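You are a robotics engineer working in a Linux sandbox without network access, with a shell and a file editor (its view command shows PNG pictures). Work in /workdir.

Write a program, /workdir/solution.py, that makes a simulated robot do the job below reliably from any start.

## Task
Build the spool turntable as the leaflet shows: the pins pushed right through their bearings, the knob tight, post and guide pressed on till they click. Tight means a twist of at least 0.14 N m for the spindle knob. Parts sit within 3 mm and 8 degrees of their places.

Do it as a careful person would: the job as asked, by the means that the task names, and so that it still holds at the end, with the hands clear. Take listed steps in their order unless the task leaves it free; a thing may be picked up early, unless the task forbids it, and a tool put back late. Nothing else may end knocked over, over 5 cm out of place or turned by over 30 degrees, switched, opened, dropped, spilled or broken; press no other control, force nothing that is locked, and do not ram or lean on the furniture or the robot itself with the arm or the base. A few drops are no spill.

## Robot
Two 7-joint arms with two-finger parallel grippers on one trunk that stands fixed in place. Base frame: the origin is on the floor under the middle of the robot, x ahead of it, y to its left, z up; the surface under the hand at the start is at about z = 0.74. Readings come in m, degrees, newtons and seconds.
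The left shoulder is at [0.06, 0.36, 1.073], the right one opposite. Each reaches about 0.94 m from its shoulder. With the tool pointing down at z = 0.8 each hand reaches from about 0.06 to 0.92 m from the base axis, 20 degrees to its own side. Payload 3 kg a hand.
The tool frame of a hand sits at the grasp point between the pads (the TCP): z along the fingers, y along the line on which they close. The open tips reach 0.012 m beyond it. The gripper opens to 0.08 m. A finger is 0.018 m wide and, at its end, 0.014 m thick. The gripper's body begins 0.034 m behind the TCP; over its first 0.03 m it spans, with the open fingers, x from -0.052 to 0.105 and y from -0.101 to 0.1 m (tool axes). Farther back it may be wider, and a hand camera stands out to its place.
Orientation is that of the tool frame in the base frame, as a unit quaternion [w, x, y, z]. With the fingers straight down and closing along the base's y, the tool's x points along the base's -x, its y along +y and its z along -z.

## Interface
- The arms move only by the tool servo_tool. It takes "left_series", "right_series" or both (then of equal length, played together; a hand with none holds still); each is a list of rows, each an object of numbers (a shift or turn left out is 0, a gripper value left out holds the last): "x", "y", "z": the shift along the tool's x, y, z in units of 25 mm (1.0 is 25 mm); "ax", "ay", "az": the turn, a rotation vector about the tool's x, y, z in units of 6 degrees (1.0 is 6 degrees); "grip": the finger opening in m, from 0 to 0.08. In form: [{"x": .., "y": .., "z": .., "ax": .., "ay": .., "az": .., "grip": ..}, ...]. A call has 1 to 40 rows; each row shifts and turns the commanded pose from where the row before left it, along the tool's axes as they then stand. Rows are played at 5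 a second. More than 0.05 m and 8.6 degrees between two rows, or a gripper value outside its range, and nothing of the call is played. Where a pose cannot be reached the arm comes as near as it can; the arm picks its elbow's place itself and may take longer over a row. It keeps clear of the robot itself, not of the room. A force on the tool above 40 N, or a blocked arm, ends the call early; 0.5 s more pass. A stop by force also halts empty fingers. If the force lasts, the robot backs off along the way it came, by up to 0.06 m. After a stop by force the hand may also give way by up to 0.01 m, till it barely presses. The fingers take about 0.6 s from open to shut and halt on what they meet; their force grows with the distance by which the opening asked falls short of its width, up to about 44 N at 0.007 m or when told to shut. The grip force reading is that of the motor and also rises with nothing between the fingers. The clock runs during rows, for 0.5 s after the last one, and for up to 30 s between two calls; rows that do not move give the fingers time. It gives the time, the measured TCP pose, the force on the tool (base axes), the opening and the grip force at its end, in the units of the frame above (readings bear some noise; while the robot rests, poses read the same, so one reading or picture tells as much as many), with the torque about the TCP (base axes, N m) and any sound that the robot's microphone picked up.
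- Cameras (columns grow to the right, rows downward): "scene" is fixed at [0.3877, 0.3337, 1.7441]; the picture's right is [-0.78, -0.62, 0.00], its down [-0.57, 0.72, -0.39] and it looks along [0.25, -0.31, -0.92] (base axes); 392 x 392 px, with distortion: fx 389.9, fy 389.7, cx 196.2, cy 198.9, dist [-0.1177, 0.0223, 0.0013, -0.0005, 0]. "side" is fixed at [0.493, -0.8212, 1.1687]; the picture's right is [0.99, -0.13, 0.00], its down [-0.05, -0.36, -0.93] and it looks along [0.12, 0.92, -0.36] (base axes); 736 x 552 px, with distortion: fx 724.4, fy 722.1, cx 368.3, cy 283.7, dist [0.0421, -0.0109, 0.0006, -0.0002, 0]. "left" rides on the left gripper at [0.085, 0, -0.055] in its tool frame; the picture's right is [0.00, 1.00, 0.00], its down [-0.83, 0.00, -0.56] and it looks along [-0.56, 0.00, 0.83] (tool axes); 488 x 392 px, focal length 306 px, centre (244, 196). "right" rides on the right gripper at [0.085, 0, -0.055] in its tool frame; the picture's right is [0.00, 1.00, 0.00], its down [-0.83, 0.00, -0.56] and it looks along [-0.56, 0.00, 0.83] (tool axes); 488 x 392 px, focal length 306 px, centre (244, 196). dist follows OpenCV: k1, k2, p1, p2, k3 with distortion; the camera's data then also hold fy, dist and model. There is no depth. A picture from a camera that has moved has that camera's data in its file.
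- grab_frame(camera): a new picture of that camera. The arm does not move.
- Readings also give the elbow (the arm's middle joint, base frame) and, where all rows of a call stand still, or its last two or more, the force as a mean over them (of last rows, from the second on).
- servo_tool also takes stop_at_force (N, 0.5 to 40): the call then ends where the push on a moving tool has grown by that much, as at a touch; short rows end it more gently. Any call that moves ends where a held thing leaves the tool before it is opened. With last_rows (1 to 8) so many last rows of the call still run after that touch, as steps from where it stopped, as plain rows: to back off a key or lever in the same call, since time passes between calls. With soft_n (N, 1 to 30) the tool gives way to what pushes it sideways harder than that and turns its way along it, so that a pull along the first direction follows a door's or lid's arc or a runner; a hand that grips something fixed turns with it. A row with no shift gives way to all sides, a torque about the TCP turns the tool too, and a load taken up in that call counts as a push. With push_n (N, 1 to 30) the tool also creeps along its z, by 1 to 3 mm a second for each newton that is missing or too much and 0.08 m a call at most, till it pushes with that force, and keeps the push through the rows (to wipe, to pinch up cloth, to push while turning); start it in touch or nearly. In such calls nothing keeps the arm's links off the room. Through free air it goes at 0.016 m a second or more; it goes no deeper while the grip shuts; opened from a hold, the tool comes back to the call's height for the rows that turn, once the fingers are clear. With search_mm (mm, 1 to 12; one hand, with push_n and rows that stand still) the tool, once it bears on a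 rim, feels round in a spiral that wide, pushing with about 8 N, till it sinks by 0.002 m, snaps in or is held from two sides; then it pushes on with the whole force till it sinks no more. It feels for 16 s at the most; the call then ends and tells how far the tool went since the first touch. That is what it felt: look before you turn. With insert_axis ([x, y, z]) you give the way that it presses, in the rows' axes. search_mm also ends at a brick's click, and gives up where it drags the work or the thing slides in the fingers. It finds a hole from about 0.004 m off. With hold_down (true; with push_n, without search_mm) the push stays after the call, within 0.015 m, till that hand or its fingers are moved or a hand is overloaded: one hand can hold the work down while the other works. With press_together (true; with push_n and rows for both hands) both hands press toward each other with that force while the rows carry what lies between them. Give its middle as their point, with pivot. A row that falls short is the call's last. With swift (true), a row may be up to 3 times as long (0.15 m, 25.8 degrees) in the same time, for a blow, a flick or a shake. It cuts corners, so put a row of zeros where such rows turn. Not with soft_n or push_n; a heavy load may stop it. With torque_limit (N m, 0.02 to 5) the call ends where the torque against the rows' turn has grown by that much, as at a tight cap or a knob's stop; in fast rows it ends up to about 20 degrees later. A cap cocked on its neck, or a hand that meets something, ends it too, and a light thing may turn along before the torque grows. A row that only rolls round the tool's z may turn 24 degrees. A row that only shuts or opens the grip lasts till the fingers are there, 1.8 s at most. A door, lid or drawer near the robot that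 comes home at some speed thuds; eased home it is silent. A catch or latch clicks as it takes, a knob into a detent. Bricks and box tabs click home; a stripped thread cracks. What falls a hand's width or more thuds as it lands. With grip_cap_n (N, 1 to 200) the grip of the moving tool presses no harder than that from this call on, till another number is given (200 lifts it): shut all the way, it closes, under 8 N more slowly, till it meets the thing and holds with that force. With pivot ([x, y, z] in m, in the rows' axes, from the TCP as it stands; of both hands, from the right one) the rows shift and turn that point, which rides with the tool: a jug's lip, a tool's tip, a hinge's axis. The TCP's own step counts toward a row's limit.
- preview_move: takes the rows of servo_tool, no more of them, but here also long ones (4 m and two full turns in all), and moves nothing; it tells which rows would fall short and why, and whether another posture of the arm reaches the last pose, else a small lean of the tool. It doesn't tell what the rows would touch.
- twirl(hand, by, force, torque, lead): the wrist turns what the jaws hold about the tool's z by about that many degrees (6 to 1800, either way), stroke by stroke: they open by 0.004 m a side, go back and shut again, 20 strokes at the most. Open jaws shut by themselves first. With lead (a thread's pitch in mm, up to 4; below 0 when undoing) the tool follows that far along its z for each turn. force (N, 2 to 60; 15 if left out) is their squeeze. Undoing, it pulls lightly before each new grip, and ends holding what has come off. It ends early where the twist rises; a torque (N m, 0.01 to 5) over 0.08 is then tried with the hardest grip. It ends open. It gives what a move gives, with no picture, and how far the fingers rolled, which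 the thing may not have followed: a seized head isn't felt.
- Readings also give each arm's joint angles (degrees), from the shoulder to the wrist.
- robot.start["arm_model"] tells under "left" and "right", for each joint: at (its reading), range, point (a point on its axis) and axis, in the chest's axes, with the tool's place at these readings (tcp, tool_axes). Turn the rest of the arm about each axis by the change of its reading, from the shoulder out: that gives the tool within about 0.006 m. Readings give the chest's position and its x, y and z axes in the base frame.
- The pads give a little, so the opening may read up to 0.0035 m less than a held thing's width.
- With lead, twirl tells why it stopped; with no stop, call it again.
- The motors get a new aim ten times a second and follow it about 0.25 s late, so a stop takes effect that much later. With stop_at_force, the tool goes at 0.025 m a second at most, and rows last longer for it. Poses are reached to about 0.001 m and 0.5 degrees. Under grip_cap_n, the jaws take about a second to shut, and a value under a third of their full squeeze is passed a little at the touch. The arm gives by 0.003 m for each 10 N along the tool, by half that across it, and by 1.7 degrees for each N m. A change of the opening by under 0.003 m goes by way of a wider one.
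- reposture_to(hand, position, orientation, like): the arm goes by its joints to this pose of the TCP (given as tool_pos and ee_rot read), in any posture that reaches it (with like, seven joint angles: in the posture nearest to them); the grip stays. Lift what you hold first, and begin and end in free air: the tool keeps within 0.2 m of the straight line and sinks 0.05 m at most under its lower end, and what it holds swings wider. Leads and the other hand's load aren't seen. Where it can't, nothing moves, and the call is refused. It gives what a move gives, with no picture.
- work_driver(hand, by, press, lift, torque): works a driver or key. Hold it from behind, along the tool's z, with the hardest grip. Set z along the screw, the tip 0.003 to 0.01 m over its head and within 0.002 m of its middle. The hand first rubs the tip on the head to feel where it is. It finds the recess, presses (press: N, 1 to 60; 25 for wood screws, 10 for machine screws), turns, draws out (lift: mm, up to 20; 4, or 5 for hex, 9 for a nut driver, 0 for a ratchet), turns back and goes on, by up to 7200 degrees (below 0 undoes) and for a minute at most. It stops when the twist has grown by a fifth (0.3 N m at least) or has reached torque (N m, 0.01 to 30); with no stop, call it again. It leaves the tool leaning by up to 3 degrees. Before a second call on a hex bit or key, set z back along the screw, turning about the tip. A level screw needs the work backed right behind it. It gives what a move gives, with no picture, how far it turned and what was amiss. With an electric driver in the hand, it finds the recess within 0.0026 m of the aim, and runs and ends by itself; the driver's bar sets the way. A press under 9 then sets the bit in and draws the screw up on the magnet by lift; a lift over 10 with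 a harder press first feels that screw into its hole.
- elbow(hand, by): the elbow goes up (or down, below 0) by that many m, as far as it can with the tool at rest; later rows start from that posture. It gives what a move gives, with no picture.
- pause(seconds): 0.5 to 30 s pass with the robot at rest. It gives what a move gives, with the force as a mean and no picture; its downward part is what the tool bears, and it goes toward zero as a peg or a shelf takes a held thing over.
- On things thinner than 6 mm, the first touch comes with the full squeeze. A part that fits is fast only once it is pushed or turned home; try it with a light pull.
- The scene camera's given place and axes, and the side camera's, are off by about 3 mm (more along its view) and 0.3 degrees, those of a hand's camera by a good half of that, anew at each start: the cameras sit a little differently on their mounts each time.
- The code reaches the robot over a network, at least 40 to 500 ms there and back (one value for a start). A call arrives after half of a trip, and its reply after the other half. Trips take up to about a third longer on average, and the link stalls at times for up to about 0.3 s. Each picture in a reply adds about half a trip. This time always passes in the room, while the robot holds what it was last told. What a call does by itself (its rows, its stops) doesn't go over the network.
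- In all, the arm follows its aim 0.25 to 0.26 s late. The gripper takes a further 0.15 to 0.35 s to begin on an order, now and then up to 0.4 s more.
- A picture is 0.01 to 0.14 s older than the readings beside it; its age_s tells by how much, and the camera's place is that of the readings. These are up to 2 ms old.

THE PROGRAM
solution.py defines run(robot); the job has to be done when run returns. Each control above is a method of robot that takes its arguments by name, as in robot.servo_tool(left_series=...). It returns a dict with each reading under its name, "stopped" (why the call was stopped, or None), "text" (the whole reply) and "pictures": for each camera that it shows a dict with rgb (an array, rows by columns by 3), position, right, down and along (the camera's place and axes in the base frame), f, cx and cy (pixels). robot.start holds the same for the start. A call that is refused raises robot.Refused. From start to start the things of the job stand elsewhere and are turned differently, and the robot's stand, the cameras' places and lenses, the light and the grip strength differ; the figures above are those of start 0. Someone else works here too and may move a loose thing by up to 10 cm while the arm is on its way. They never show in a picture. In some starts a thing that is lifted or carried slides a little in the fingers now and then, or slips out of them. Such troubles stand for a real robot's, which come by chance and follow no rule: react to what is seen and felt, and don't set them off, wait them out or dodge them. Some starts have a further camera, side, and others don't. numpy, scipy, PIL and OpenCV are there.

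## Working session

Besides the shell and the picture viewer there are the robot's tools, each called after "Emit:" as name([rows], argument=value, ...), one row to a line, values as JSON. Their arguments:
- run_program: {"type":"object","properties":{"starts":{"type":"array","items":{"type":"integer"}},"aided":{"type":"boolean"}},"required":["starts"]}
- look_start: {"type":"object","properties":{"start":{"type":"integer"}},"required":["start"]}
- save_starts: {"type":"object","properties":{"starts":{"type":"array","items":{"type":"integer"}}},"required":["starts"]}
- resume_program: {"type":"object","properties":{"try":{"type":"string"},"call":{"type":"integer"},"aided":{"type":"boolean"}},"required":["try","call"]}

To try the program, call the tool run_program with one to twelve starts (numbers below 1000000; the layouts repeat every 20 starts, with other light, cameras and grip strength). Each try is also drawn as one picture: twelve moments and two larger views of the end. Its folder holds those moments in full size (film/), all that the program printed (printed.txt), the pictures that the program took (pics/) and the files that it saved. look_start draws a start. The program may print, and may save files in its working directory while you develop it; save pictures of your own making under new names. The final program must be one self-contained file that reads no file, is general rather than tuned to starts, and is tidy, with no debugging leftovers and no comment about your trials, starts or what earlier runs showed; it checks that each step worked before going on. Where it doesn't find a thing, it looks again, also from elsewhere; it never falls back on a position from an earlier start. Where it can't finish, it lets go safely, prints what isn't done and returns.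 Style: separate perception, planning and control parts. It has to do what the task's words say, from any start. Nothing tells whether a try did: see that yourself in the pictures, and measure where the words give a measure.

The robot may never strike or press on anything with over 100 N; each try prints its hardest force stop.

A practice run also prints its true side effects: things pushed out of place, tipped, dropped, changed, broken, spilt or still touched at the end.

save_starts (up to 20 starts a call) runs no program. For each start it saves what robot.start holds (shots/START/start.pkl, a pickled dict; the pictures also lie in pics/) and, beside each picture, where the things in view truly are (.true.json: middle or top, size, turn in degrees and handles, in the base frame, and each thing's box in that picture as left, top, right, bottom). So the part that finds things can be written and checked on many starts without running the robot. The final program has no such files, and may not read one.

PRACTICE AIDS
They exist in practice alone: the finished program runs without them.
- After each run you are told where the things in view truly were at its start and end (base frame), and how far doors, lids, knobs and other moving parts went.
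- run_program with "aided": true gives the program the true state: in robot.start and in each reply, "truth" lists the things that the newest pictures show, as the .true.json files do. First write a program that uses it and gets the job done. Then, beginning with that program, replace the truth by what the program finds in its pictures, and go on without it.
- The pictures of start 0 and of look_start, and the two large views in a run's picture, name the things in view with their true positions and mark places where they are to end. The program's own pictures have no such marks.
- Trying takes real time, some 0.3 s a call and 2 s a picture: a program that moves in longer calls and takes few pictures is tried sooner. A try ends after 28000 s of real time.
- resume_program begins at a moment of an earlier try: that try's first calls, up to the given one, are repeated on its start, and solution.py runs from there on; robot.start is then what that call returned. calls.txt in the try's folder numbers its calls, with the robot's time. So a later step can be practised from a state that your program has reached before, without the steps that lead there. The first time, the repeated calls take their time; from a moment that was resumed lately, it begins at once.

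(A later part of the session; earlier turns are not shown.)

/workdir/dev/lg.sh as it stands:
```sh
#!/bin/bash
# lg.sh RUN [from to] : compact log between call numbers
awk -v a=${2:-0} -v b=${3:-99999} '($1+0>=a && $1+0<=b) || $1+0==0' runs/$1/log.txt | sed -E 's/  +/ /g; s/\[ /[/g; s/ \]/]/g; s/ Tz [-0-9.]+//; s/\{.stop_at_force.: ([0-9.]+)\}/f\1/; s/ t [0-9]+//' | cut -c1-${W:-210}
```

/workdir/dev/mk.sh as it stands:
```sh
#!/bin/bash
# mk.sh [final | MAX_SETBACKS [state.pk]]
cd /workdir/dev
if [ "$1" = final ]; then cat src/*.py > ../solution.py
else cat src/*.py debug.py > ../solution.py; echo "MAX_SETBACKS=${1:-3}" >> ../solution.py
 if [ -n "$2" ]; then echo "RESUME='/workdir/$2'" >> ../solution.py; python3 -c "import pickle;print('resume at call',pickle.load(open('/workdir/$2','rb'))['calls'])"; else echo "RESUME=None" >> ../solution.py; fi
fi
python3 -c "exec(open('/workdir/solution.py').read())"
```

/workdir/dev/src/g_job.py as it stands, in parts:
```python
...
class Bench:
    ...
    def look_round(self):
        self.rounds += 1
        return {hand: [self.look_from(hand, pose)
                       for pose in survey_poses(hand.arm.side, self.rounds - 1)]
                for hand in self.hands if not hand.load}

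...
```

```bash
cd /workdir; python3 - <<'E'
import json,glob,pickle,collections
T=collections.defaultdict(dict)
def add(s,items):
    for t in items: T[s%20].setdefault(t['name'],t)
for f in glob.glob('shots/*/pics/*.true.json')+glob.glob('shots/*/*.true.json'):
    d=json.load(open(f)); add(int(f.split('/')[1]),d if isinstance(d,list) else d['things'])
for f in glob.glob('runs/0[234]*/*look_round.pkl'):
    d=pickle.load(open(f,'rb'))['truth']
    if d: add(int(f.split('/')[1].split('start')[1]),d)
R=collections.defaultdict(list)
for s,ts in T.items():
    if 'printed pulley' not in ts: continue
    o=ts['printed pulley']['middle']
    for n,t in ts.items():
        m=t.get('middle') or t.get('top'); R[n].append([m[0]-o[0],m[1]-o[1]-0.68,m[2]]+list(t.get('size',[0,0,0])))
import numpy as np
for n,r in R.items():
    r=np.array(r); print(f'{n:26}',len(r),r[:,:3].min(0).round(2),r[:,:3].max(0).round(2),r[:,3:].max(0).round(2))
print(sorted((ts['printed pulley']['middle'][0],round(ts['printed pulley']['middle'][1]+.68,2)) for ts in T.values() if 'printed pulley' in ts))
E
grep -h "move<travel" runs/0[234]*/log.txt | sed -E 's/.*travel [0-9]+ +(STOP)? *\[ *([-0-9.]+) +([-0-9.]+) +([-0-9.]+) *\].*/\2 \3 \4/' | awk '($2>620||$2<-600)' | sort -k3 -n | awk '{printf "(%d %d %d) ",$1,$2,$3}' | cut -c1-900
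```

```text
(651 625 839) (690 -742 839) (592 -694 840) (713 -614 840) (594 -688 840) (410 -610 840) (644 635 841) (750 -669 841) (379 641 841) (530 -759 841) (713 -677 841) (563 -681 842) (592 -693 842) (592 -687 842) (674 -658 842) (528 -600 842) (549 636 842) (650 630 842) (684 678 842) (694 -742 842) (378 -602 842) (611 -706 842) (429 -615 842) (574 -666 842) (595 631 842) (430 -611 842) (562 -685 842) (595 -655 843) (757 -674 843) (427 -612 843) (557 629 843) (592 -687 843) (593 -694 843) (597 -656 843) (415 -637 843) (430 -617 843) (431 -620 843) (569 -684 843) (402 -701 843) (414 -638 843) (564 -686 843) (750 -698 843) (432 -691 843) (434 -705 843) (711 678 843) (404 -700 843) (412 -638 843) (726 -679 843) (412 -638 843) (413 -638 843) (421 -677 843) (536 -747 843) (647 638 843) (432 -694 843) (578 -667 843) (603 -633 843) (752 -663 843) (413 -608 843) (544 629 843) (712 678 843) (504 629 843Traceback (most recent call last):
  File "<stdin>", line 13, in <module>
KeyError: 'middle'
```

```bash
cd /workdir; python3 - <<'E'
import json,glob,pickle,collections
import numpy as np
T=collections.defaultdict(dict)
for f in glob.glob('runs/0[1234]*/*look*.pkl'):
    d=pickle.load(open(f,'rb')).get('truth')
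    for t in d or []: T[int(f.split('/')[1].split('start')[1])%20].setdefault(t['name'],t)
print(next(iter(T.values())).get('printed pulley'))
R=collections.defaultdict(list)
def mid(t): return next(v for k,v in t.items() if isinstance(v,(list,tuple)) and len(v)==3 and 'size' not in k)
for s,ts in T.items():
    if 'printed pulley' not in ts: continue
    o=mid(ts['printed pulley'])
    for n,t in ts.items():
        m=mid(t); R[n].append([m[0]-o[0],m[1]-o[1]-0.68,m[2]]+list(next((v for k,v in t.items() if 'size' in k),[0,0,0])))
for n,r in R.items():
    r=np.array(r); print(f'{n:22}',len(r),r[:,:3].min(0).round(2),r[:,:3].max(0).round(2),r[:,3:].max(0).round(2))
E
```

```text
{'name': 'printed pulley', 'centre': [0.448, -0.63, 0.753], 'size': [0.044, 0.044, 0.026], 'yaw': -90.0, 'tilt': 0, 'foot_top_z': [0.74, 0.766]}
turntable base         20 [ 0.01 -0.01  0.77] [0.18 0.05 0.77] [0.22 0.15 0.06]
ball bearing           20 [ 0.05 -0.03  0.75] [0.19 0.42 0.76] [0.02 0.02 0.01]
axle pin               20 [ 0.04 -0.04  0.75] [0.16 0.41 0.76] [0.01 0.01 0.04]
spool platter          20 [ 0.02 -0.26  0.76] [0.16 0.03 0.78] [0.16 0.16 0.02]
spool collar           20 [-0.05 -0.5   0.75] [ 0.32 -0.    0.78] [0.05 0.05 0.01]
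spindle knob           20 [-0.05 -0.49  0.75] [ 0.2  -0.09  0.75] [0.03 0.03 0.01]
guide post             20 [-0.02 -0.01  0.78] [0.17 0.21 0.78] [0.02 0.02 0.06]
filament guide         20 [-0.07  0.01  0.76] [0.08 0.24 0.76] [0.02 0.02 0.03]
bearing tray           20 [0.07 0.27 0.75] [0.11 0.31 0.75] [0.29 0.22 0.02]
printed pulley         20 [ 0.   -0.68  0.75] [ 0.   -0.68  0.75] [0.04 0.04 0.03]
printed cube           17 [ 0.   -0.77  0.76] [ 0.   -0.77  0.76] [0.04 0.04 0.04]
turntable leaflet      20 [ 0.37 -0.09  0.87] [0.45 0.15 0.87] [0.42 0.19 0.26]
shipping label         20 [ 0.24 -0.71  0.82] [ 0.24 -0.71  0.82] [0.09 0.1  0.  ]
label feeder           18 [ 0.27 -0.71  0.78] [ 0.27 -0.71  0.78] [0.12 0.12 0.08]
cable clip packet      20 [ 0.1  -0.68  0.75] [ 0.1  -0.68  0.75] [0.06 0.04 0.03]
platter tray           20 [ 0.08 -0.29  0.75] [ 0.16 -0.23  0.75] [0.29 0.22 0.01]
green wiping cloth     20 [0.06 0.73 0.76] [0.06 0.73 0.76] [0. 0. 0.]
cloth tray             18 [0.34 0.72 0.75] [0.34 0.72 0.75] [0.2  0.2  0.02]
printed house          9 [ 0.1  -0.77  0.76] [ 0.1  -0.77  0.76] [0.05 0.03 0.04]
white carton left top flap 4 [ 0.18 -0.92  0.75] [ 0.18 -0.92  0.75] [0. 0. 0.]
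```

```bash
cd /workdir; cp -r dev/src dev/src_043; dev/mk.sh 100
```

```text
(no output)
```

Emit:
run_program(starts=[70,71,72,73,74,75,76,77,78,79])

```text
start 70: the program ran to its end; ended at 1474 s after 604 calls; force stops 0; side effects: none; picture: runs/044_start70/film.png
truly, at the start (base frame, m): turntable base middle [0.697, -0.007, 0.772], turned -91.0 degrees; ball bearing middle [0.699, 0.394, 0.757], turned 2.0 degrees; axle pin middle [0.609, 0.391, 0.753], turned -178.0 degrees; ball bearing middle [0.701, 0.339, 0.757], turned 2.0 degrees; axle pin middle [0.611, 0.336, 0.753], turned -178.0 degrees; ball bearing middle [0.704, 0.284, 0.757], turned 2.0 degrees; axle pin middle [0.614, 0.281, 0.753], turned -178.0 degrees; spool platter middle [0.626, -0.244, 0.756], turned -85.0 degrees; ball bearing middle [0.652, 0.223, 0.749], turned 44.0 degrees; spool collar middle [0.807, -0.367, 0.747], turned -5.0 degrees; spindle knob middle [0.52, -0.088, 0.746], turned -119.0 degrees; guide post middle [0.709, 0.2, 0.777], turned -88.0 degrees; filament guide middle [0.554, 0.035, 0.756], turned -31.0 degrees; bearing tray middle [0.645, 0.292, 0.748], turned -88.0 degrees; platter tray middle [0.63, -0.289, 0.746], turned -85.0 degrees
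truly, at the end (base frame, m): turntable base middle [0.642, 0.047, 0.772], turned -127.0 degrees; ball bearing middle [0.681, 0.023, 0.761], turned -157.0 degrees; axle pin middle [0.684, 0.016, 0.762], turned 23.0 degrees; ball bearing middle [0.691, 0.113, 0.761], turned -37.0 degrees; axle pin middle [0.696, 0.119, 0.762], turned -37.0 degrees; ball bearing middle [0.608, 0.078, 0.761], turned 83.0 degrees; axle pin middle [0.601, 0.078, 0.762], turned 83.0 degrees; spool platter middle [0.66, 0.071, 0.782], turned 177.0 degrees; ball bearing middle [0.66, 0.071, 0.79], turned -42.0 degrees; spool collar middle [0.66, 0.071, 0.784], turned 22.0 degrees; spindle knob middle [0.66, 0.071, 0.801], turned -91.0 degrees; guide post middle [0.587, -0.026, 0.78], turned -133.0 degrees; filament guide middle [0.587, -0.026, 0.815], turned 54.0 degrees; printed pulley middle [0.548, -0.68, 0.753], turned -90.0 degrees; printed cube middle [0.548, -0.77, 0.757], turned -82.0 degrees; green wiping cloth middle [0.606, 0.732, 0.763], its own corners [[0.566, 0.837, 0.742], [0.571, 0.75, 0.741], [0.67, 0.653, 0.741], [0.578, 0.778, 0.764]], 18% lying open
platter on the spindle: the part does not go down.
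post clicked into its socket: there is no room to put the post down.
post clicked into its socket: there is no room to put the post down.
post clicked into its socket: nothing bears the part at its place.
The turntable is built.

start 71: the program ran to its end; ended at 943 s after 480 calls; force stops 0; side effects: none; picture: runs/044_start71/film.png
truly, at the start (base frame, m): turntable base middle [0.487, 0.156, 0.772], turned -139.0 degrees; ball bearing middle [0.607, 0.55, 0.757], turned 0.0 degrees; axle pin middle [0.517, 0.55, 0.753], turned -180.0 degrees; ball bearing middle [0.607, 0.495, 0.757], turned 0.0 degrees; axle pin middle [0.517, 0.495, 0.753], turned -180.0 degrees; ball bearing middle [0.607, 0.44, 0.757], turned 0.0 degrees; axle pin middle [0.517, 0.44, 0.753], turned -180.0 degrees; spool platter middle [0.548, -0.085, 0.756], turned -90.0 degrees; ball bearing middle [0.56, 0.4, 0.749], turned -90.0 degrees; spool collar middle [0.504, -0.341, 0.747], turned 71.0 degrees; spindle knob middle [0.463, -0.21, 0.752], turned 115.0 degrees; guide post middle [0.608, 0.355, 0.777], turned -90.0 degrees; filament guide middle [0.462, 0.354, 0.762], turned 134.0 degrees; platter tray middle [0.548, -0.13, 0.746], turned -90.0 degrees; bearing tray middle [0.548, 0.45, 0.748], turned -90.0 degrees; turntable leaflet middle [0.858, 0.175, 0.873], turned -109.0 degrees
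truly, at the end (base frame, m): turntable base middle [0.491, 0.155, 0.772], turned -129.0 degrees; ball bearing middle [0.543, 0.218, 0.761], turned -39.0 degrees; axle pin middle [0.451, 0.187, 0.762], turned 81.0 degrees; ball bearing middle [0.458, 0.186, 0.761], turned 81.0 degrees; axle pin middle [0.547, 0.224, 0.762], turned 141.0 degrees; ball bearing middle [0.528, 0.13, 0.761], turned 21.0 degrees; axle pin middle [0.531, 0.122, 0.762], turned -159.0 degrees; spool platter middle [0.51, 0.178, 0.782], turned -5.0 degrees; ball bearing middle [0.51, 0.178, 0.79], turned -5.0 degrees; spool collar middle [0.51, 0.178, 0.784], turned 154.0 degrees; spindle knob middle [0.51, 0.178, 0.801], turned -48.0 degrees; guide post middle [0.433, 0.083, 0.78], turned -127.0 degrees; filament guide middle [0.433, 0.083, 0.815], turned 51.0 degrees; printed pulley middle [0.448, -0.53, 0.753], turned -90.0 degrees; printed cube middle [0.448, -0.62, 0.757], turned -82.0 degrees; cable clip packet middle [0.548, -0.525, 0.753], turned -86.0 degrees
post clicked into its socket: the hand met something on the way down.
The turntable is built.

start 72: the program ran to its end; ended at 807 s after 444 calls; force stops 0; side effects: none; picture: runs/044_start72/film.png
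truly, at the start (base frame, m): turntable base middle [0.619, -0.003, 0.772], turned -177.0 degrees; ball bearing middle [0.691, 0.374, 0.757], turned 5.0 degrees; axle pin middle [0.601, 0.366, 0.753], turned -175.0 degrees; ball bearing middle [0.696, 0.319, 0.757], turned 5.0 degrees; axle pin middle [0.606, 0.311, 0.753], turned -175.0 degrees; ball bearing middle [0.701, 0.265, 0.757], turned 5.0 degrees; axle pin middle [0.611, 0.256, 0.753], turned -175.0 degrees; spool platter middle [0.67, -0.23, 0.756], turned -153.0 degrees; ball bearing middle [0.658, 0.221, 0.749], turned -85.0 degrees; spool collar middle [0.582, -0.503, 0.747], turned -8.0 degrees; spindle knob middle [0.499, -0.387, 0.746], turned 2.0 degrees; guide post middle [0.71, 0.18, 0.777], turned -85.0 degrees; filament guide middle [0.569, 0.197, 0.762], turned 47.0 degrees; platter tray middle [0.648, -0.28, 0.746], turned -90.0 degrees; bearing tray middle [0.641, 0.269, 0.748], turned -85.0 degrees
truly, at the end (base frame, m): turntable base middle [0.619, -0.004, 0.772], turned -177.0 degrees; ball bearing middle [0.62, 0.041, 0.761], turned -147.0 degrees; axle pin middle [0.708, 0.001, 0.762], turned -87.0 degrees; ball bearing middle [0.625, -0.048, 0.761], turned 153.0 degrees; axle pin middle [0.622, -0.055, 0.762], turned 153.0 degrees; ball bearing middle [0.701, 0.001, 0.761], turned -87.0 degrees; axle pin middle [0.616, 0.048, 0.762], turned -147.0 degrees; spool platter middle [0.649, -0.002, 0.782], turned -118.0 degrees; ball bearing middle [0.649, -0.002, 0.79], turned -23.0 degrees; spool collar middle [0.649, -0.002, 0.784], turned 70.0 degrees; spindle knob middle [0.649, -0.002, 0.801], turned -156.0 degrees; guide post middle [0.527, -0.009, 0.78], turned -127.0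 degrees; filament guide middle [0.527, -0.009, 0.815], turned 3.0 degrees; printed pulley middle [0.548, -0.68, 0.753], turned -90.0 degrees; printed cube middle [0.548, -0.77, 0.757], turned -82.0 degrees; cable clip packet middle [0.648, -0.675, 0.753], turned -86.0 degrees
The turntable is built.

start 73: the program ran to its end; ended at 1093 s after 516 calls; force stops 0; side effects: none; picture: runs/044_start73/film.png
truly, at the start (base frame, m): turntable base middle [0.601, 0.171, 0.772], turned -161.0 degrees; ball bearing middle [0.657, 0.55, 0.757], turned 0.0 degrees; axle pin middle [0.567, 0.55, 0.753], turned -180.0 degrees; ball bearing middle [0.657, 0.495, 0.757], turned 0.0 degrees; axle pin middle [0.567, 0.495, 0.753], turned -180.0 degrees; ball bearing middle [0.657, 0.44, 0.757], turned 0.0 degrees; axle pin middle [0.567, 0.44, 0.753], turned -180.0 degrees; spool platter middle [0.63, -0.106, 0.756], turned -132.0 degrees; ball bearing middle [0.61, 0.4, 0.749], turned -90.0 degrees; spool collar middle [0.661, -0.322, 0.747], turned 81.0 degrees; spindle knob middle [0.455, -0.338, 0.746], turned -4.0 degrees; guide post middle [0.658, 0.355, 0.777], turned -90.0 degrees; filament guide middle [0.435, 0.263, 0.756], turned 1.0 degrees; bearing tray middle [0.598, 0.45, 0.748], turned -90.0 degrees; platter tray middle [0.626, -0.115, 0.746], turned -82.0 degrees; turntable leaflet middle [0.882, 0.106, 0.873], turned -92.0 degrees
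truly, at the end (base frame, m): turntable base middle [0.601, 0.171, 0.772], turned -158.0 degrees; ball bearing middle [0.677, 0.202, 0.761], turned -68.0 degrees; axle pin middle [0.621, 0.124, 0.762], turned 172.0 degrees; ball bearing middle [0.588, 0.214, 0.761], turned 52.0 degrees; axle pin middle [0.582, 0.219, 0.762], turned 52.0 degrees; ball bearing middle [0.622, 0.131, 0.761], turned -8.0 degrees; axle pin middle [0.684, 0.204, 0.762], turned -68.0 degrees; spool platter middle [0.629, 0.182, 0.782], turned -35.0 degrees; ball bearing middle [0.629, 0.182, 0.79], turned -25.0 degrees; spool collar middle [0.629, 0.182, 0.784], turned 70.0 degrees; spindle knob middle [0.629, 0.182, 0.801], turned -167.0 degrees; guide post middle [0.516, 0.136, 0.78], turned -114.0 degrees; filament guide middle [0.516, 0.136, 0.815], turned 22.0 degrees; printed pulley middle [0.498, -0.53, 0.753], turned -90.0 degrees; printed cube middle [0.498, -0.62, 0.757], turned -82.0 degrees; cable clip packet middle [0.598, -0.525, 0.753], turned -86.0 degrees
truly, parts that move: white carton left top flap turns from 90 (shut) to 0 (open) degrees: 0 at the start, 0 to 0 on the way, 0 at the end
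The turntable is built.

start 74: the program ran to its end; ended at 853 s after 453 calls; force stops 0; side effects: none; picture: runs/044_start74/film.png
truly, at the start (base frame, m): turntable base middle [0.624, 0.047, 0.772], turned 180.0 degrees; ball bearing middle [0.59, 0.395, 0.757], turned -5.0 degrees; axle pin middle [0.5, 0.403, 0.753], turned 175.0 degrees; ball bearing middle [0.585, 0.34, 0.757], turned -5.0 degrees; axle pin middle [0.495, 0.348, 0.753], turned 175.0 degrees; ball bearing middle [0.58, 0.285, 0.757], turned -5.0 degrees; axle pin middle [0.49, 0.293, 0.753], turned 175.0 degrees; spool platter middle [0.526, -0.196, 0.756], turned -179.0 degrees; ball bearing middle [0.53, 0.25, 0.749], turned -95.0 degrees; spool collar middle [0.589, -0.365, 0.753], turned -91.0 degrees; spindle knob middle [0.619, -0.47, 0.746], turned -124.0 degrees; guide post middle [0.574, 0.201, 0.777], turned -95.0 degrees; filament guide middle [0.472, 0.172, 0.762], turned 83.0 degrees; platter tray middle [0.538, -0.25, 0.746], turned -103.0 degrees; bearing tray middle [0.523, 0.3, 0.748], turned -95.0 degrees; turntable leaflet middle [0.889, 0.058, 0.873], turned -80.0 degrees
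truly, at the end (base frame, m): turntable base middle [0.627, 0.046, 0.772], turned -174.0 degrees; ball bearing middle [0.636, 0.002, 0.761], turned 156.0 degrees; axle pin middle [0.633, -0.005, 0.762], turned 156.0 degrees; ball bearing middle [0.709, 0.055, 0.761], turned 96.0 degrees; axle pin middle [0.716, 0.056, 0.762], turned 96.0 degrees; ball bearing middle [0.627, 0.092, 0.761], turned 36.0 degrees; axle pin middle [0.622, 0.098, 0.762], turned -144.0 degrees; spool platter middle [0.657, 0.05, 0.782], turned -174.0 degrees; ball bearing middle [0.657, 0.05, 0.79], turned -18.0 degrees; spool collar middle [0.658, 0.05, 0.784], turned -131.0 degrees; spindle knob middle [0.657, 0.049, 0.801], turned 86.0 degrees; guide post middle [0.536, 0.037, 0.78], turned -134.0 degrees; filament guide middle [0.536, 0.037, 0.815], turned 7.0 degrees; printed pulley middle [0.448, -0.68, 0.753], turned -90.0 degrees; cable clip packet middle [0.548, -0.675, 0.753], turned -86.0 degrees; green wiping cloth middle [0.506, 0.732, 0.763], its own corners [[0.466, 0.837, 0.742], [0.471, 0.75, 0.741], [0.57, 0.653, 0.741], [0.478, 0.778, 0.764]], 18% lying open
The turntable is built.

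start 75: the program ran to its end; ended at 938 s after 474 calls; force stops 0; side effects: none; picture: runs/044_start75/film.png
truly, at the start (base frame, m): turntable base middle [0.518, 0.072, 0.772], turned -94.0 degrees; ball bearing middle [0.548, 0.451, 0.757], turned -5.0 degrees; axle pin middle [0.458, 0.459, 0.753], turned 175.0 degrees; ball bearing middle [0.543, 0.396, 0.757], turned -5.0 degrees; axle pin middle [0.453, 0.405, 0.753], turned 175.0 degrees; ball bearing middle [0.538, 0.341, 0.757], turned -5.0 degrees; axle pin middle [0.448, 0.35, 0.753], turned 175.0 degrees; spool platter middle [0.52, -0.185, 0.756], turned -79.0 degrees; ball bearing middle [0.488, 0.306, 0.749], turned -95.0 degrees; spool collar middle [0.534, -0.446, 0.747], turned 66.0 degrees; spindle knob middle [0.348, -0.188, 0.746], turned 66.0 degrees; guide post middle [0.531, 0.257, 0.777], turned -95.0 degrees; filament guide middle [0.402, 0.283, 0.762], turned -37.0 degrees; bearing tray middle [0.48, 0.357, 0.748], turned -95.0 degrees; platter tray middle [0.528, -0.23, 0.746], turned -79.0 degrees; turntable leaflet middle [0.822, 0.175, 0.873], turned -92.0 degrees
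truly, at the end (base frame, m): turntable base middle [0.522, 0.076, 0.772], turned -88.0 degrees; ball bearing middle [0.477, 0.078, 0.761], turned -58.0 degrees; axle pin middle [0.519, 0.165, 0.762], turned -178.0 degrees; ball bearing middle [0.519, 0.158, 0.761], turned 2.0 degrees; axle pin middle [0.574, 0.078, 0.762], turned 62.0 degrees; ball bearing middle [0.567, 0.082, 0.761], turned 62.0 degrees; axle pin middle [0.47, 0.073, 0.762], turned -58.0 degrees; spool platter middle [0.521, 0.106, 0.782], turned -87.0 degrees; ball bearing middle [0.521, 0.106, 0.79], turned -109.0 degrees; spool collar middle [0.521, 0.106, 0.784], turned 143.0 degrees; spindle knob middle [0.521, 0.106, 0.801], turned 134.0 degrees; guide post middle [0.526, -0.016, 0.78], turned -138.0 degrees; filament guide middle [0.526, -0.016, 0.815], turned -88.0 degrees; printed pulley middle [0.398, -0.63, 0.753], turned -90.0 degrees; cable clip packet middle [0.498, -0.625, 0.753], turned -86.0 degrees; printed cube middle [0.398, -0.72, 0.757], turned -82.0 degrees
The turntable is built.

start 76: the program ran to its end; ended at 860 s after 470 calls; force stops 0; side effects: none; picture: runs/044_start76/film.png
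truly, at the start (base frame, m): turntable base middle [0.531, 0.009, 0.772], turned 83.0 degrees; ball bearing middle [0.656, 0.4, 0.757], turned 0.0 degrees; axle pin middle [0.566, 0.4, 0.753], turned -180.0 degrees; ball bearing middle [0.656, 0.345, 0.757], turned 0.0 degrees; axle pin middle [0.566, 0.345, 0.753], turned -180.0 degrees; ball bearing middle [0.656, 0.29, 0.757], turned 0.0 degrees; axle pin middle [0.566, 0.29, 0.753], turned -180.0 degrees; spool platter middle [0.618, -0.231, 0.756], turned -18.0 degrees; ball bearing middle [0.61, 0.25, 0.749], turned -90.0 degrees; spool collar middle [0.449, -0.221, 0.747], turned -30.0 degrees; spindle knob middle [0.486, -0.474, 0.746], turned -21.0 degrees; guide post middle [0.658, 0.205, 0.777], turned -90.0 degrees; filament guide middle [0.538, 0.233, 0.762], turned -166.0 degrees; bearing tray middle [0.598, 0.3, 0.748], turned -90.0 degrees; platter tray middle [0.598, -0.28, 0.746], turned -90.0 degrees; green wiping cloth middle [0.556, 0.732, 0.763], its own corners [[0.516, 0.837, 0.742], [0.521, 0.75, 0.741], [0.62, 0.653, 0.741], [0.528, 0.778, 0.764]], 18% lying open
truly, at the end (base frame, m): turntable base middle [0.526, 0.006, 0.772], turned 94.0 degrees; ball bearing middle [0.482, -0.001, 0.761], turned -116.0 degrees; axle pin middle [0.475, 0.002, 0.762], turned 64.0 degrees; ball bearing middle [0.571, 0.006, 0.761], turned 124.0 degrees; axle pin middle [0.533, -0.083, 0.762], turned 4.0 degrees; ball bearing middle [0.532, -0.075, 0.761], turned 4.0 degrees; axle pin middle [0.578, 0.011, 0.762], turned 124.0 degrees; spool platter middle [0.528, -0.024, 0.782], turned 34.0 degrees; ball bearing middle [0.528, -0.024, 0.79], turned -9.0 degrees; spool collar middle [0.528,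 -0.024, 0.784], turned -10.0 degrees; spindle knob middle [0.528, -0.024, 0.801], turned -139.0 degrees; guide post middle [0.519, 0.098, 0.78], turned -131.0 degrees; filament guide middle [0.519, 0.098, 0.815], turned -86.0 degrees; printed pulley middle [0.498, -0.68, 0.753], turned -90.0 degrees; green wiping cloth middle [0.556, 0.732, 0.763], its own corners [[0.516, 0.837, 0.742], [0.521, 0.75, 0.741], [0.62, 0.653, 0.741], [0.528, 0.778, 0.764]], 18% lying open; printed cube middle [0.498, -0.77, 0.757], turned -82.0 degrees
The turntable is built.

start 77: the program ran to its end; ended at 809 s after 446 calls; force stops 0; side effects: none; picture: runs/044_start77/film.png
truly, at the start (base frame, m): turntable base middle [0.594, 0.083, 0.772], turned -88.0 degrees; ball bearing middle [0.609, 0.46, 0.757], turned 1.0 degrees; axle pin middle [0.519, 0.458, 0.753], turned -179.0 degrees; ball bearing middle [0.61, 0.405, 0.757], turned 1.0 degrees; axle pin middle [0.52, 0.403, 0.753], turned -179.0 degrees; ball bearing middle [0.612, 0.35, 0.757], turned 1.0 degrees; axle pin middle [0.522, 0.348, 0.753], turned -179.0 degrees; spool platter middle [0.53, -0.171, 0.756], turned -94.0 degrees; ball bearing middle [0.566, 0.309, 0.749], turned -89.0 degrees; spool collar middle [0.445, -0.432, 0.747], turned 25.0 degrees; spindle knob middle [0.653, -0.398, 0.746], turned 59.0 degrees; guide post middle [0.615, 0.265, 0.777], turned -89.0 degrees; filament guide middle [0.42, 0.147, 0.756], turned 162.0 degrees; bearing tray middle [0.553, 0.359, 0.748], turned -89.0 degrees; platter tray middle [0.527, -0.216, 0.746], turned -94.0 degrees; turntable leaflet middle [0.871, 0.067, 0.873], turned -98.0 degrees
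truly, at the end (base frame, m): turntable base middle [0.601, 0.082, 0.772], turned -75.0 degrees; ball bearing middle [0.579, 0.161, 0.761], turned 15.0 degrees; axle pin middle [0.577, 0.168, 0.762], turned -165.0 degrees; ball bearing middle [0.643, 0.098, 0.761], turned 75.0 degrees; axle pin middle [0.651, 0.096, 0.762], turned 75.0 degrees; ball bearing middle [0.556, 0.074, 0.761], turned -45.0 degrees; axle pin middle [0.551, 0.069, 0.762], turned -45.0 degrees; spool platter middle [0.593, 0.11, 0.782], turned -71.0 degrees; ball bearing middle [0.593, 0.111, 0.79], turned -118.0 degrees; spool collar middle [0.593, 0.111, 0.784], turned 118.0 degrees; spindle knob middle [0.593, 0.111, 0.801], turned -39.0 degrees; guide post middle [0.625, -0.007, 0.78], turned -133.0 degrees; filament guide middle [0.625, -0.007, 0.815], turned -74.0 degrees; printed pulley middle [0.448, -0.63, 0.753], turned -90.0 degrees; printed cube middle [0.448, -0.72, 0.757], turned -82.0 degrees; cable clip packet middle [0.548, -0.625, 0.753], turned -86.0 degrees
The turntable is built.

start 78: the program ran to its end; ended at 897 s after 444 calls; force stops 0; side effects: none; picture: runs/044_start78/film.png
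truly, at the start (base frame, m): turntable base middle [0.602, -0.01, 0.772], turned 90.0 degrees; ball bearing middle [0.589, 0.393, 0.757], turned -2.0 degrees; axle pin middle [0.499, 0.396, 0.753], turned 178.0 degrees; ball bearing middle [0.587, 0.338, 0.757], turned -2.0 degrees; axle pin middle [0.497, 0.341, 0.753], turned 178.0 degrees; ball bearing middle [0.586, 0.283, 0.757], turned -2.0 degrees; axle pin middle [0.496, 0.286, 0.753], turned 178.0 degrees; spool platter middle [0.521, -0.218, 0.756], turned -90.0 degrees; ball bearing middle [0.54, 0.224, 0.749], turned 149.0 degrees; spool collar middle [0.661, -0.5, 0.747], turned -112.0 degrees; spindle knob middle [0.403, -0.297, 0.746], turned -168.0 degrees; guide post middle [0.584, 0.198, 0.777], turned -92.0 degrees; filament guide middle [0.449, 0.173, 0.762], turned -111.0 degrees; platter tray middle [0.548, -0.28, 0.746], turned -90.0 degrees; bearing tray middle [0.527, 0.295, 0.748], turned -92.0 degrees; turntable leaflet middle [0.86, 0.093, 0.873], turned -74.0 degrees
truly, at the end (base frame, m): turntable base middle [0.596, -0.012, 0.772], turned 96.0 degrees; ball bearing middle [0.552, -0.021, 0.761], turned -114.0 degrees; axle pin middle [0.546, -0.018, 0.762], turned -114.0 degrees; ball bearing middle [0.642, -0.011, 0.761], turned 126.0 degrees; axle pin middle [0.606, -0.102, 0.762], turned 6.0 degrees; ball bearing middle [0.605, -0.094, 0.761], turned 6.0 degrees; axle pin middle [0.648, -0.007, 0.762], turned 126.0 degrees; spool platter middle [0.599, -0.042, 0.782], turned -144.0 degrees; ball bearing middle [0.6, -0.042, 0.79], turned 139.0 degrees; spool collar middle [0.599, -0.042, 0.784], turned -30.0 degrees; spindle knob middle [0.6, -0.042, 0.801], turned 43.0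 degrees; guide post middle [0.587, 0.079, 0.78], turned -117.0 degrees; filament guide middle [0.587, 0.079, 0.815], turned -84.0 degrees; printed pulley middle [0.448, -0.68, 0.753], turned -90.0 degrees; cable clip packet middle [0.548, -0.675, 0.753], turned -86.0 degrees; green wiping cloth middle [0.506, 0.732, 0.763], its own corners [[0.467, 0.837, 0.742], [0.471, 0.749, 0.741], [0.571, 0.653, 0.741], [0.478, 0.778, 0.764]], 18% lying open
The turntable is built.

start 79: the program ran to its end; ended at 859 s after 457 calls; force stops 0; side effects: none; picture: runs/044_start79/film.png
truly, at the start (base frame, m): turntable base middle [0.571, 0.11, 0.772], turned -76.0 degrees; ball bearing middle [0.56, 0.501, 0.757], turned 1.0 degrees; axle pin middle [0.469, 0.499, 0.753], turned -179.0 degrees; ball bearing middle [0.56, 0.446, 0.757], turned 1.0 degrees; axle pin middle [0.47, 0.444, 0.753], turned -179.0 degrees; ball bearing middle [0.561, 0.391, 0.757], turned 1.0 degrees; axle pin middle [0.471, 0.389, 0.753], turned -179.0 degrees; spool platter middle [0.521, -0.127, 0.756], turned -167.0 degrees; ball bearing middle [0.515, 0.35, 0.749], turned -89.0 degrees; spool collar middle [0.72, -0.27, 0.747], turned -177.0 degrees; spindle knob middle [0.457, -0.388, 0.746], turned -59.0 degrees; guide post middle [0.564, 0.306, 0.777], turned -89.0 degrees; filament guide middle [0.418, 0.308, 0.762], turned -116.0 degrees; bearing tray middle [0.502, 0.4, 0.748], turned -89.0 degrees; platter tray middle [0.498, -0.18, 0.746], turned -90.0 degrees
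truly, at the end (base frame, m): turntable base middle [0.575, 0.113, 0.772], turned -67.0 degrees; ball bearing middle [0.542, 0.188, 0.761], turned 23.0 degrees; axle pin middle [0.527, 0.092, 0.762], turned -37.0 degrees; ball bearing middle [0.532, 0.098, 0.761], turned -37.0 degrees; axle pin middle [0.54, 0.195, 0.762], turned -157.0 degrees; ball bearing middle [0.615, 0.134, 0.761], turned 83.0 degrees; axle pin middle [0.621, 0.133, 0.762], turned 83.0 degrees; spool platter middle [0.563, 0.14, 0.782], turned 127.0 degrees; ball bearing middle [0.563, 0.14, 0.79], turned -110.0 degrees; spool collar middle [0.564, 0.141, 0.784], turned -109.0 degrees; spindle knob middle [0.563, 0.14, 0.801], turned -166.0 degrees; guide post middle [0.611, 0.028, 0.78], turned -112.0 degrees; filament guide middle [0.611, 0.028, 0.815], turned -68.0 degrees; printed pulley middle [0.398, -0.58, 0.753], turned -90.0 degrees; printed cube middle [0.398, -0.67, 0.757], turned -82.0 degrees; cable clip packet middle [0.498, -0.575, 0.753], turned -86.0 degrees
The turntable is built.
```

```bash
cd /workdir; ls; wc -l dev/src/*.py; cat dev/mk.sh; cat dev/lq.sh; dev/lq.sh 044_start70 0 2000 | grep "STEP\|plan\|SETB\|site" | cut -c1-220
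```

```text
__pycache__
dev
pics
runs
shots
solution.py
start0
v
  253 dev/src/a_geometry.py
  146 dev/src/b_shapes.py
  206 dev/src/c_camera.py
  234 dev/src/d_find.py
  197 dev/src/e_plan.py
  168 dev/src/f_hand.py
  609 dev/src/g_job.py
 1813 total
#!/bin/bash
# mk.sh [final | MAX_SETBACKS [state.pk]]
cd /workdir/dev
if [ "$1" = final ]; then cat src/*.py > ../solution.py
else cat src/*.py debug.py > ../solution.py; echo "MAX_SETBACKS=${1:-3}" >> ../solution.py
 if [ -n "$2" ]; then echo "RESUME='/workdir/$2'" >> ../solution.py; python3 -c "import pickle;print('resume at call',pickle.load(open('/workdir/$2','rb'))['calls'])"; else echo "RESUME=None" >> ../solution.py; fi
fi
python3 -c "exec(open('/workdir/solution.py').read())"
#!/bin/bash
dev/lg.sh "$@" | grep -v "move<travel\|move<park\|move<rise\|move<settle\| spot " | cut -c1-${W:-150}
26 STEP bearing 1 in its fork
30 grasp plan [699.2 395.2 767.5]|3 lean 0 cramp 0.0
55 STEP bearing 2 in its fork
59 grasp plan [701.4 340.7 767.6]|3 lean 0 cramp 0.0
83 STEP bearing 3 in its fork
87 grasp plan [703.6 285.8 767.7]|2 lean 6 cramp 0.0
112 STEP pin 1 through its bearing
128 grasp plan [596.2 390.3 760.4]|-177 lean 0 cramp 0.0
158 STEP pin 2 through its bearing
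162 grasp plan [598.2 335.7 760.3]|3 lean 0 cramp 0.0
194 STEP pin 3 through its bearing
198 grasp plan [600.7 281.1 760.1]|2 lean 0 cramp 0.0
228 STEP platter on the spindle
233 grasp plan [625.2 -244.4 766.9]|66 lean 0 cramp 0.0
255 SETBACK the part does not go down
276 STEP bearing in the hub
281 grasp plan [652.7 223.8 759.1]|30 lean 0 cramp 0.0
311 STEP collar over the hub
316 grasp plan [806.2 -367.3 755.6]|-45 lean 0 cramp 0.0
341 STEP knob tight on the spindle
346 grasp plan [519.9 -87. 755.8]|2 lean 0 cramp 0.0
418 STEP post clicked into its socket
422 grasp plan [708.4 199.6 790.2]|15 lean 0 cramp 0.0
463 SETBACK there is no room to put the post down
500 grasp plan [589.5 332.8 774.5]|-60 lean 60 cramp 0.0
518 SETBACK there is no room to put the post down
531 SETBACK nothing bears the part at its place
549 grasp plan [584.2 339. 789.8]|-45 lean 0 cramp 0.0
575 STEP guide clicked onto the post
579 grasp plan [554.2 35.9 770.4]|-121 lean 0 cramp 0.0
```

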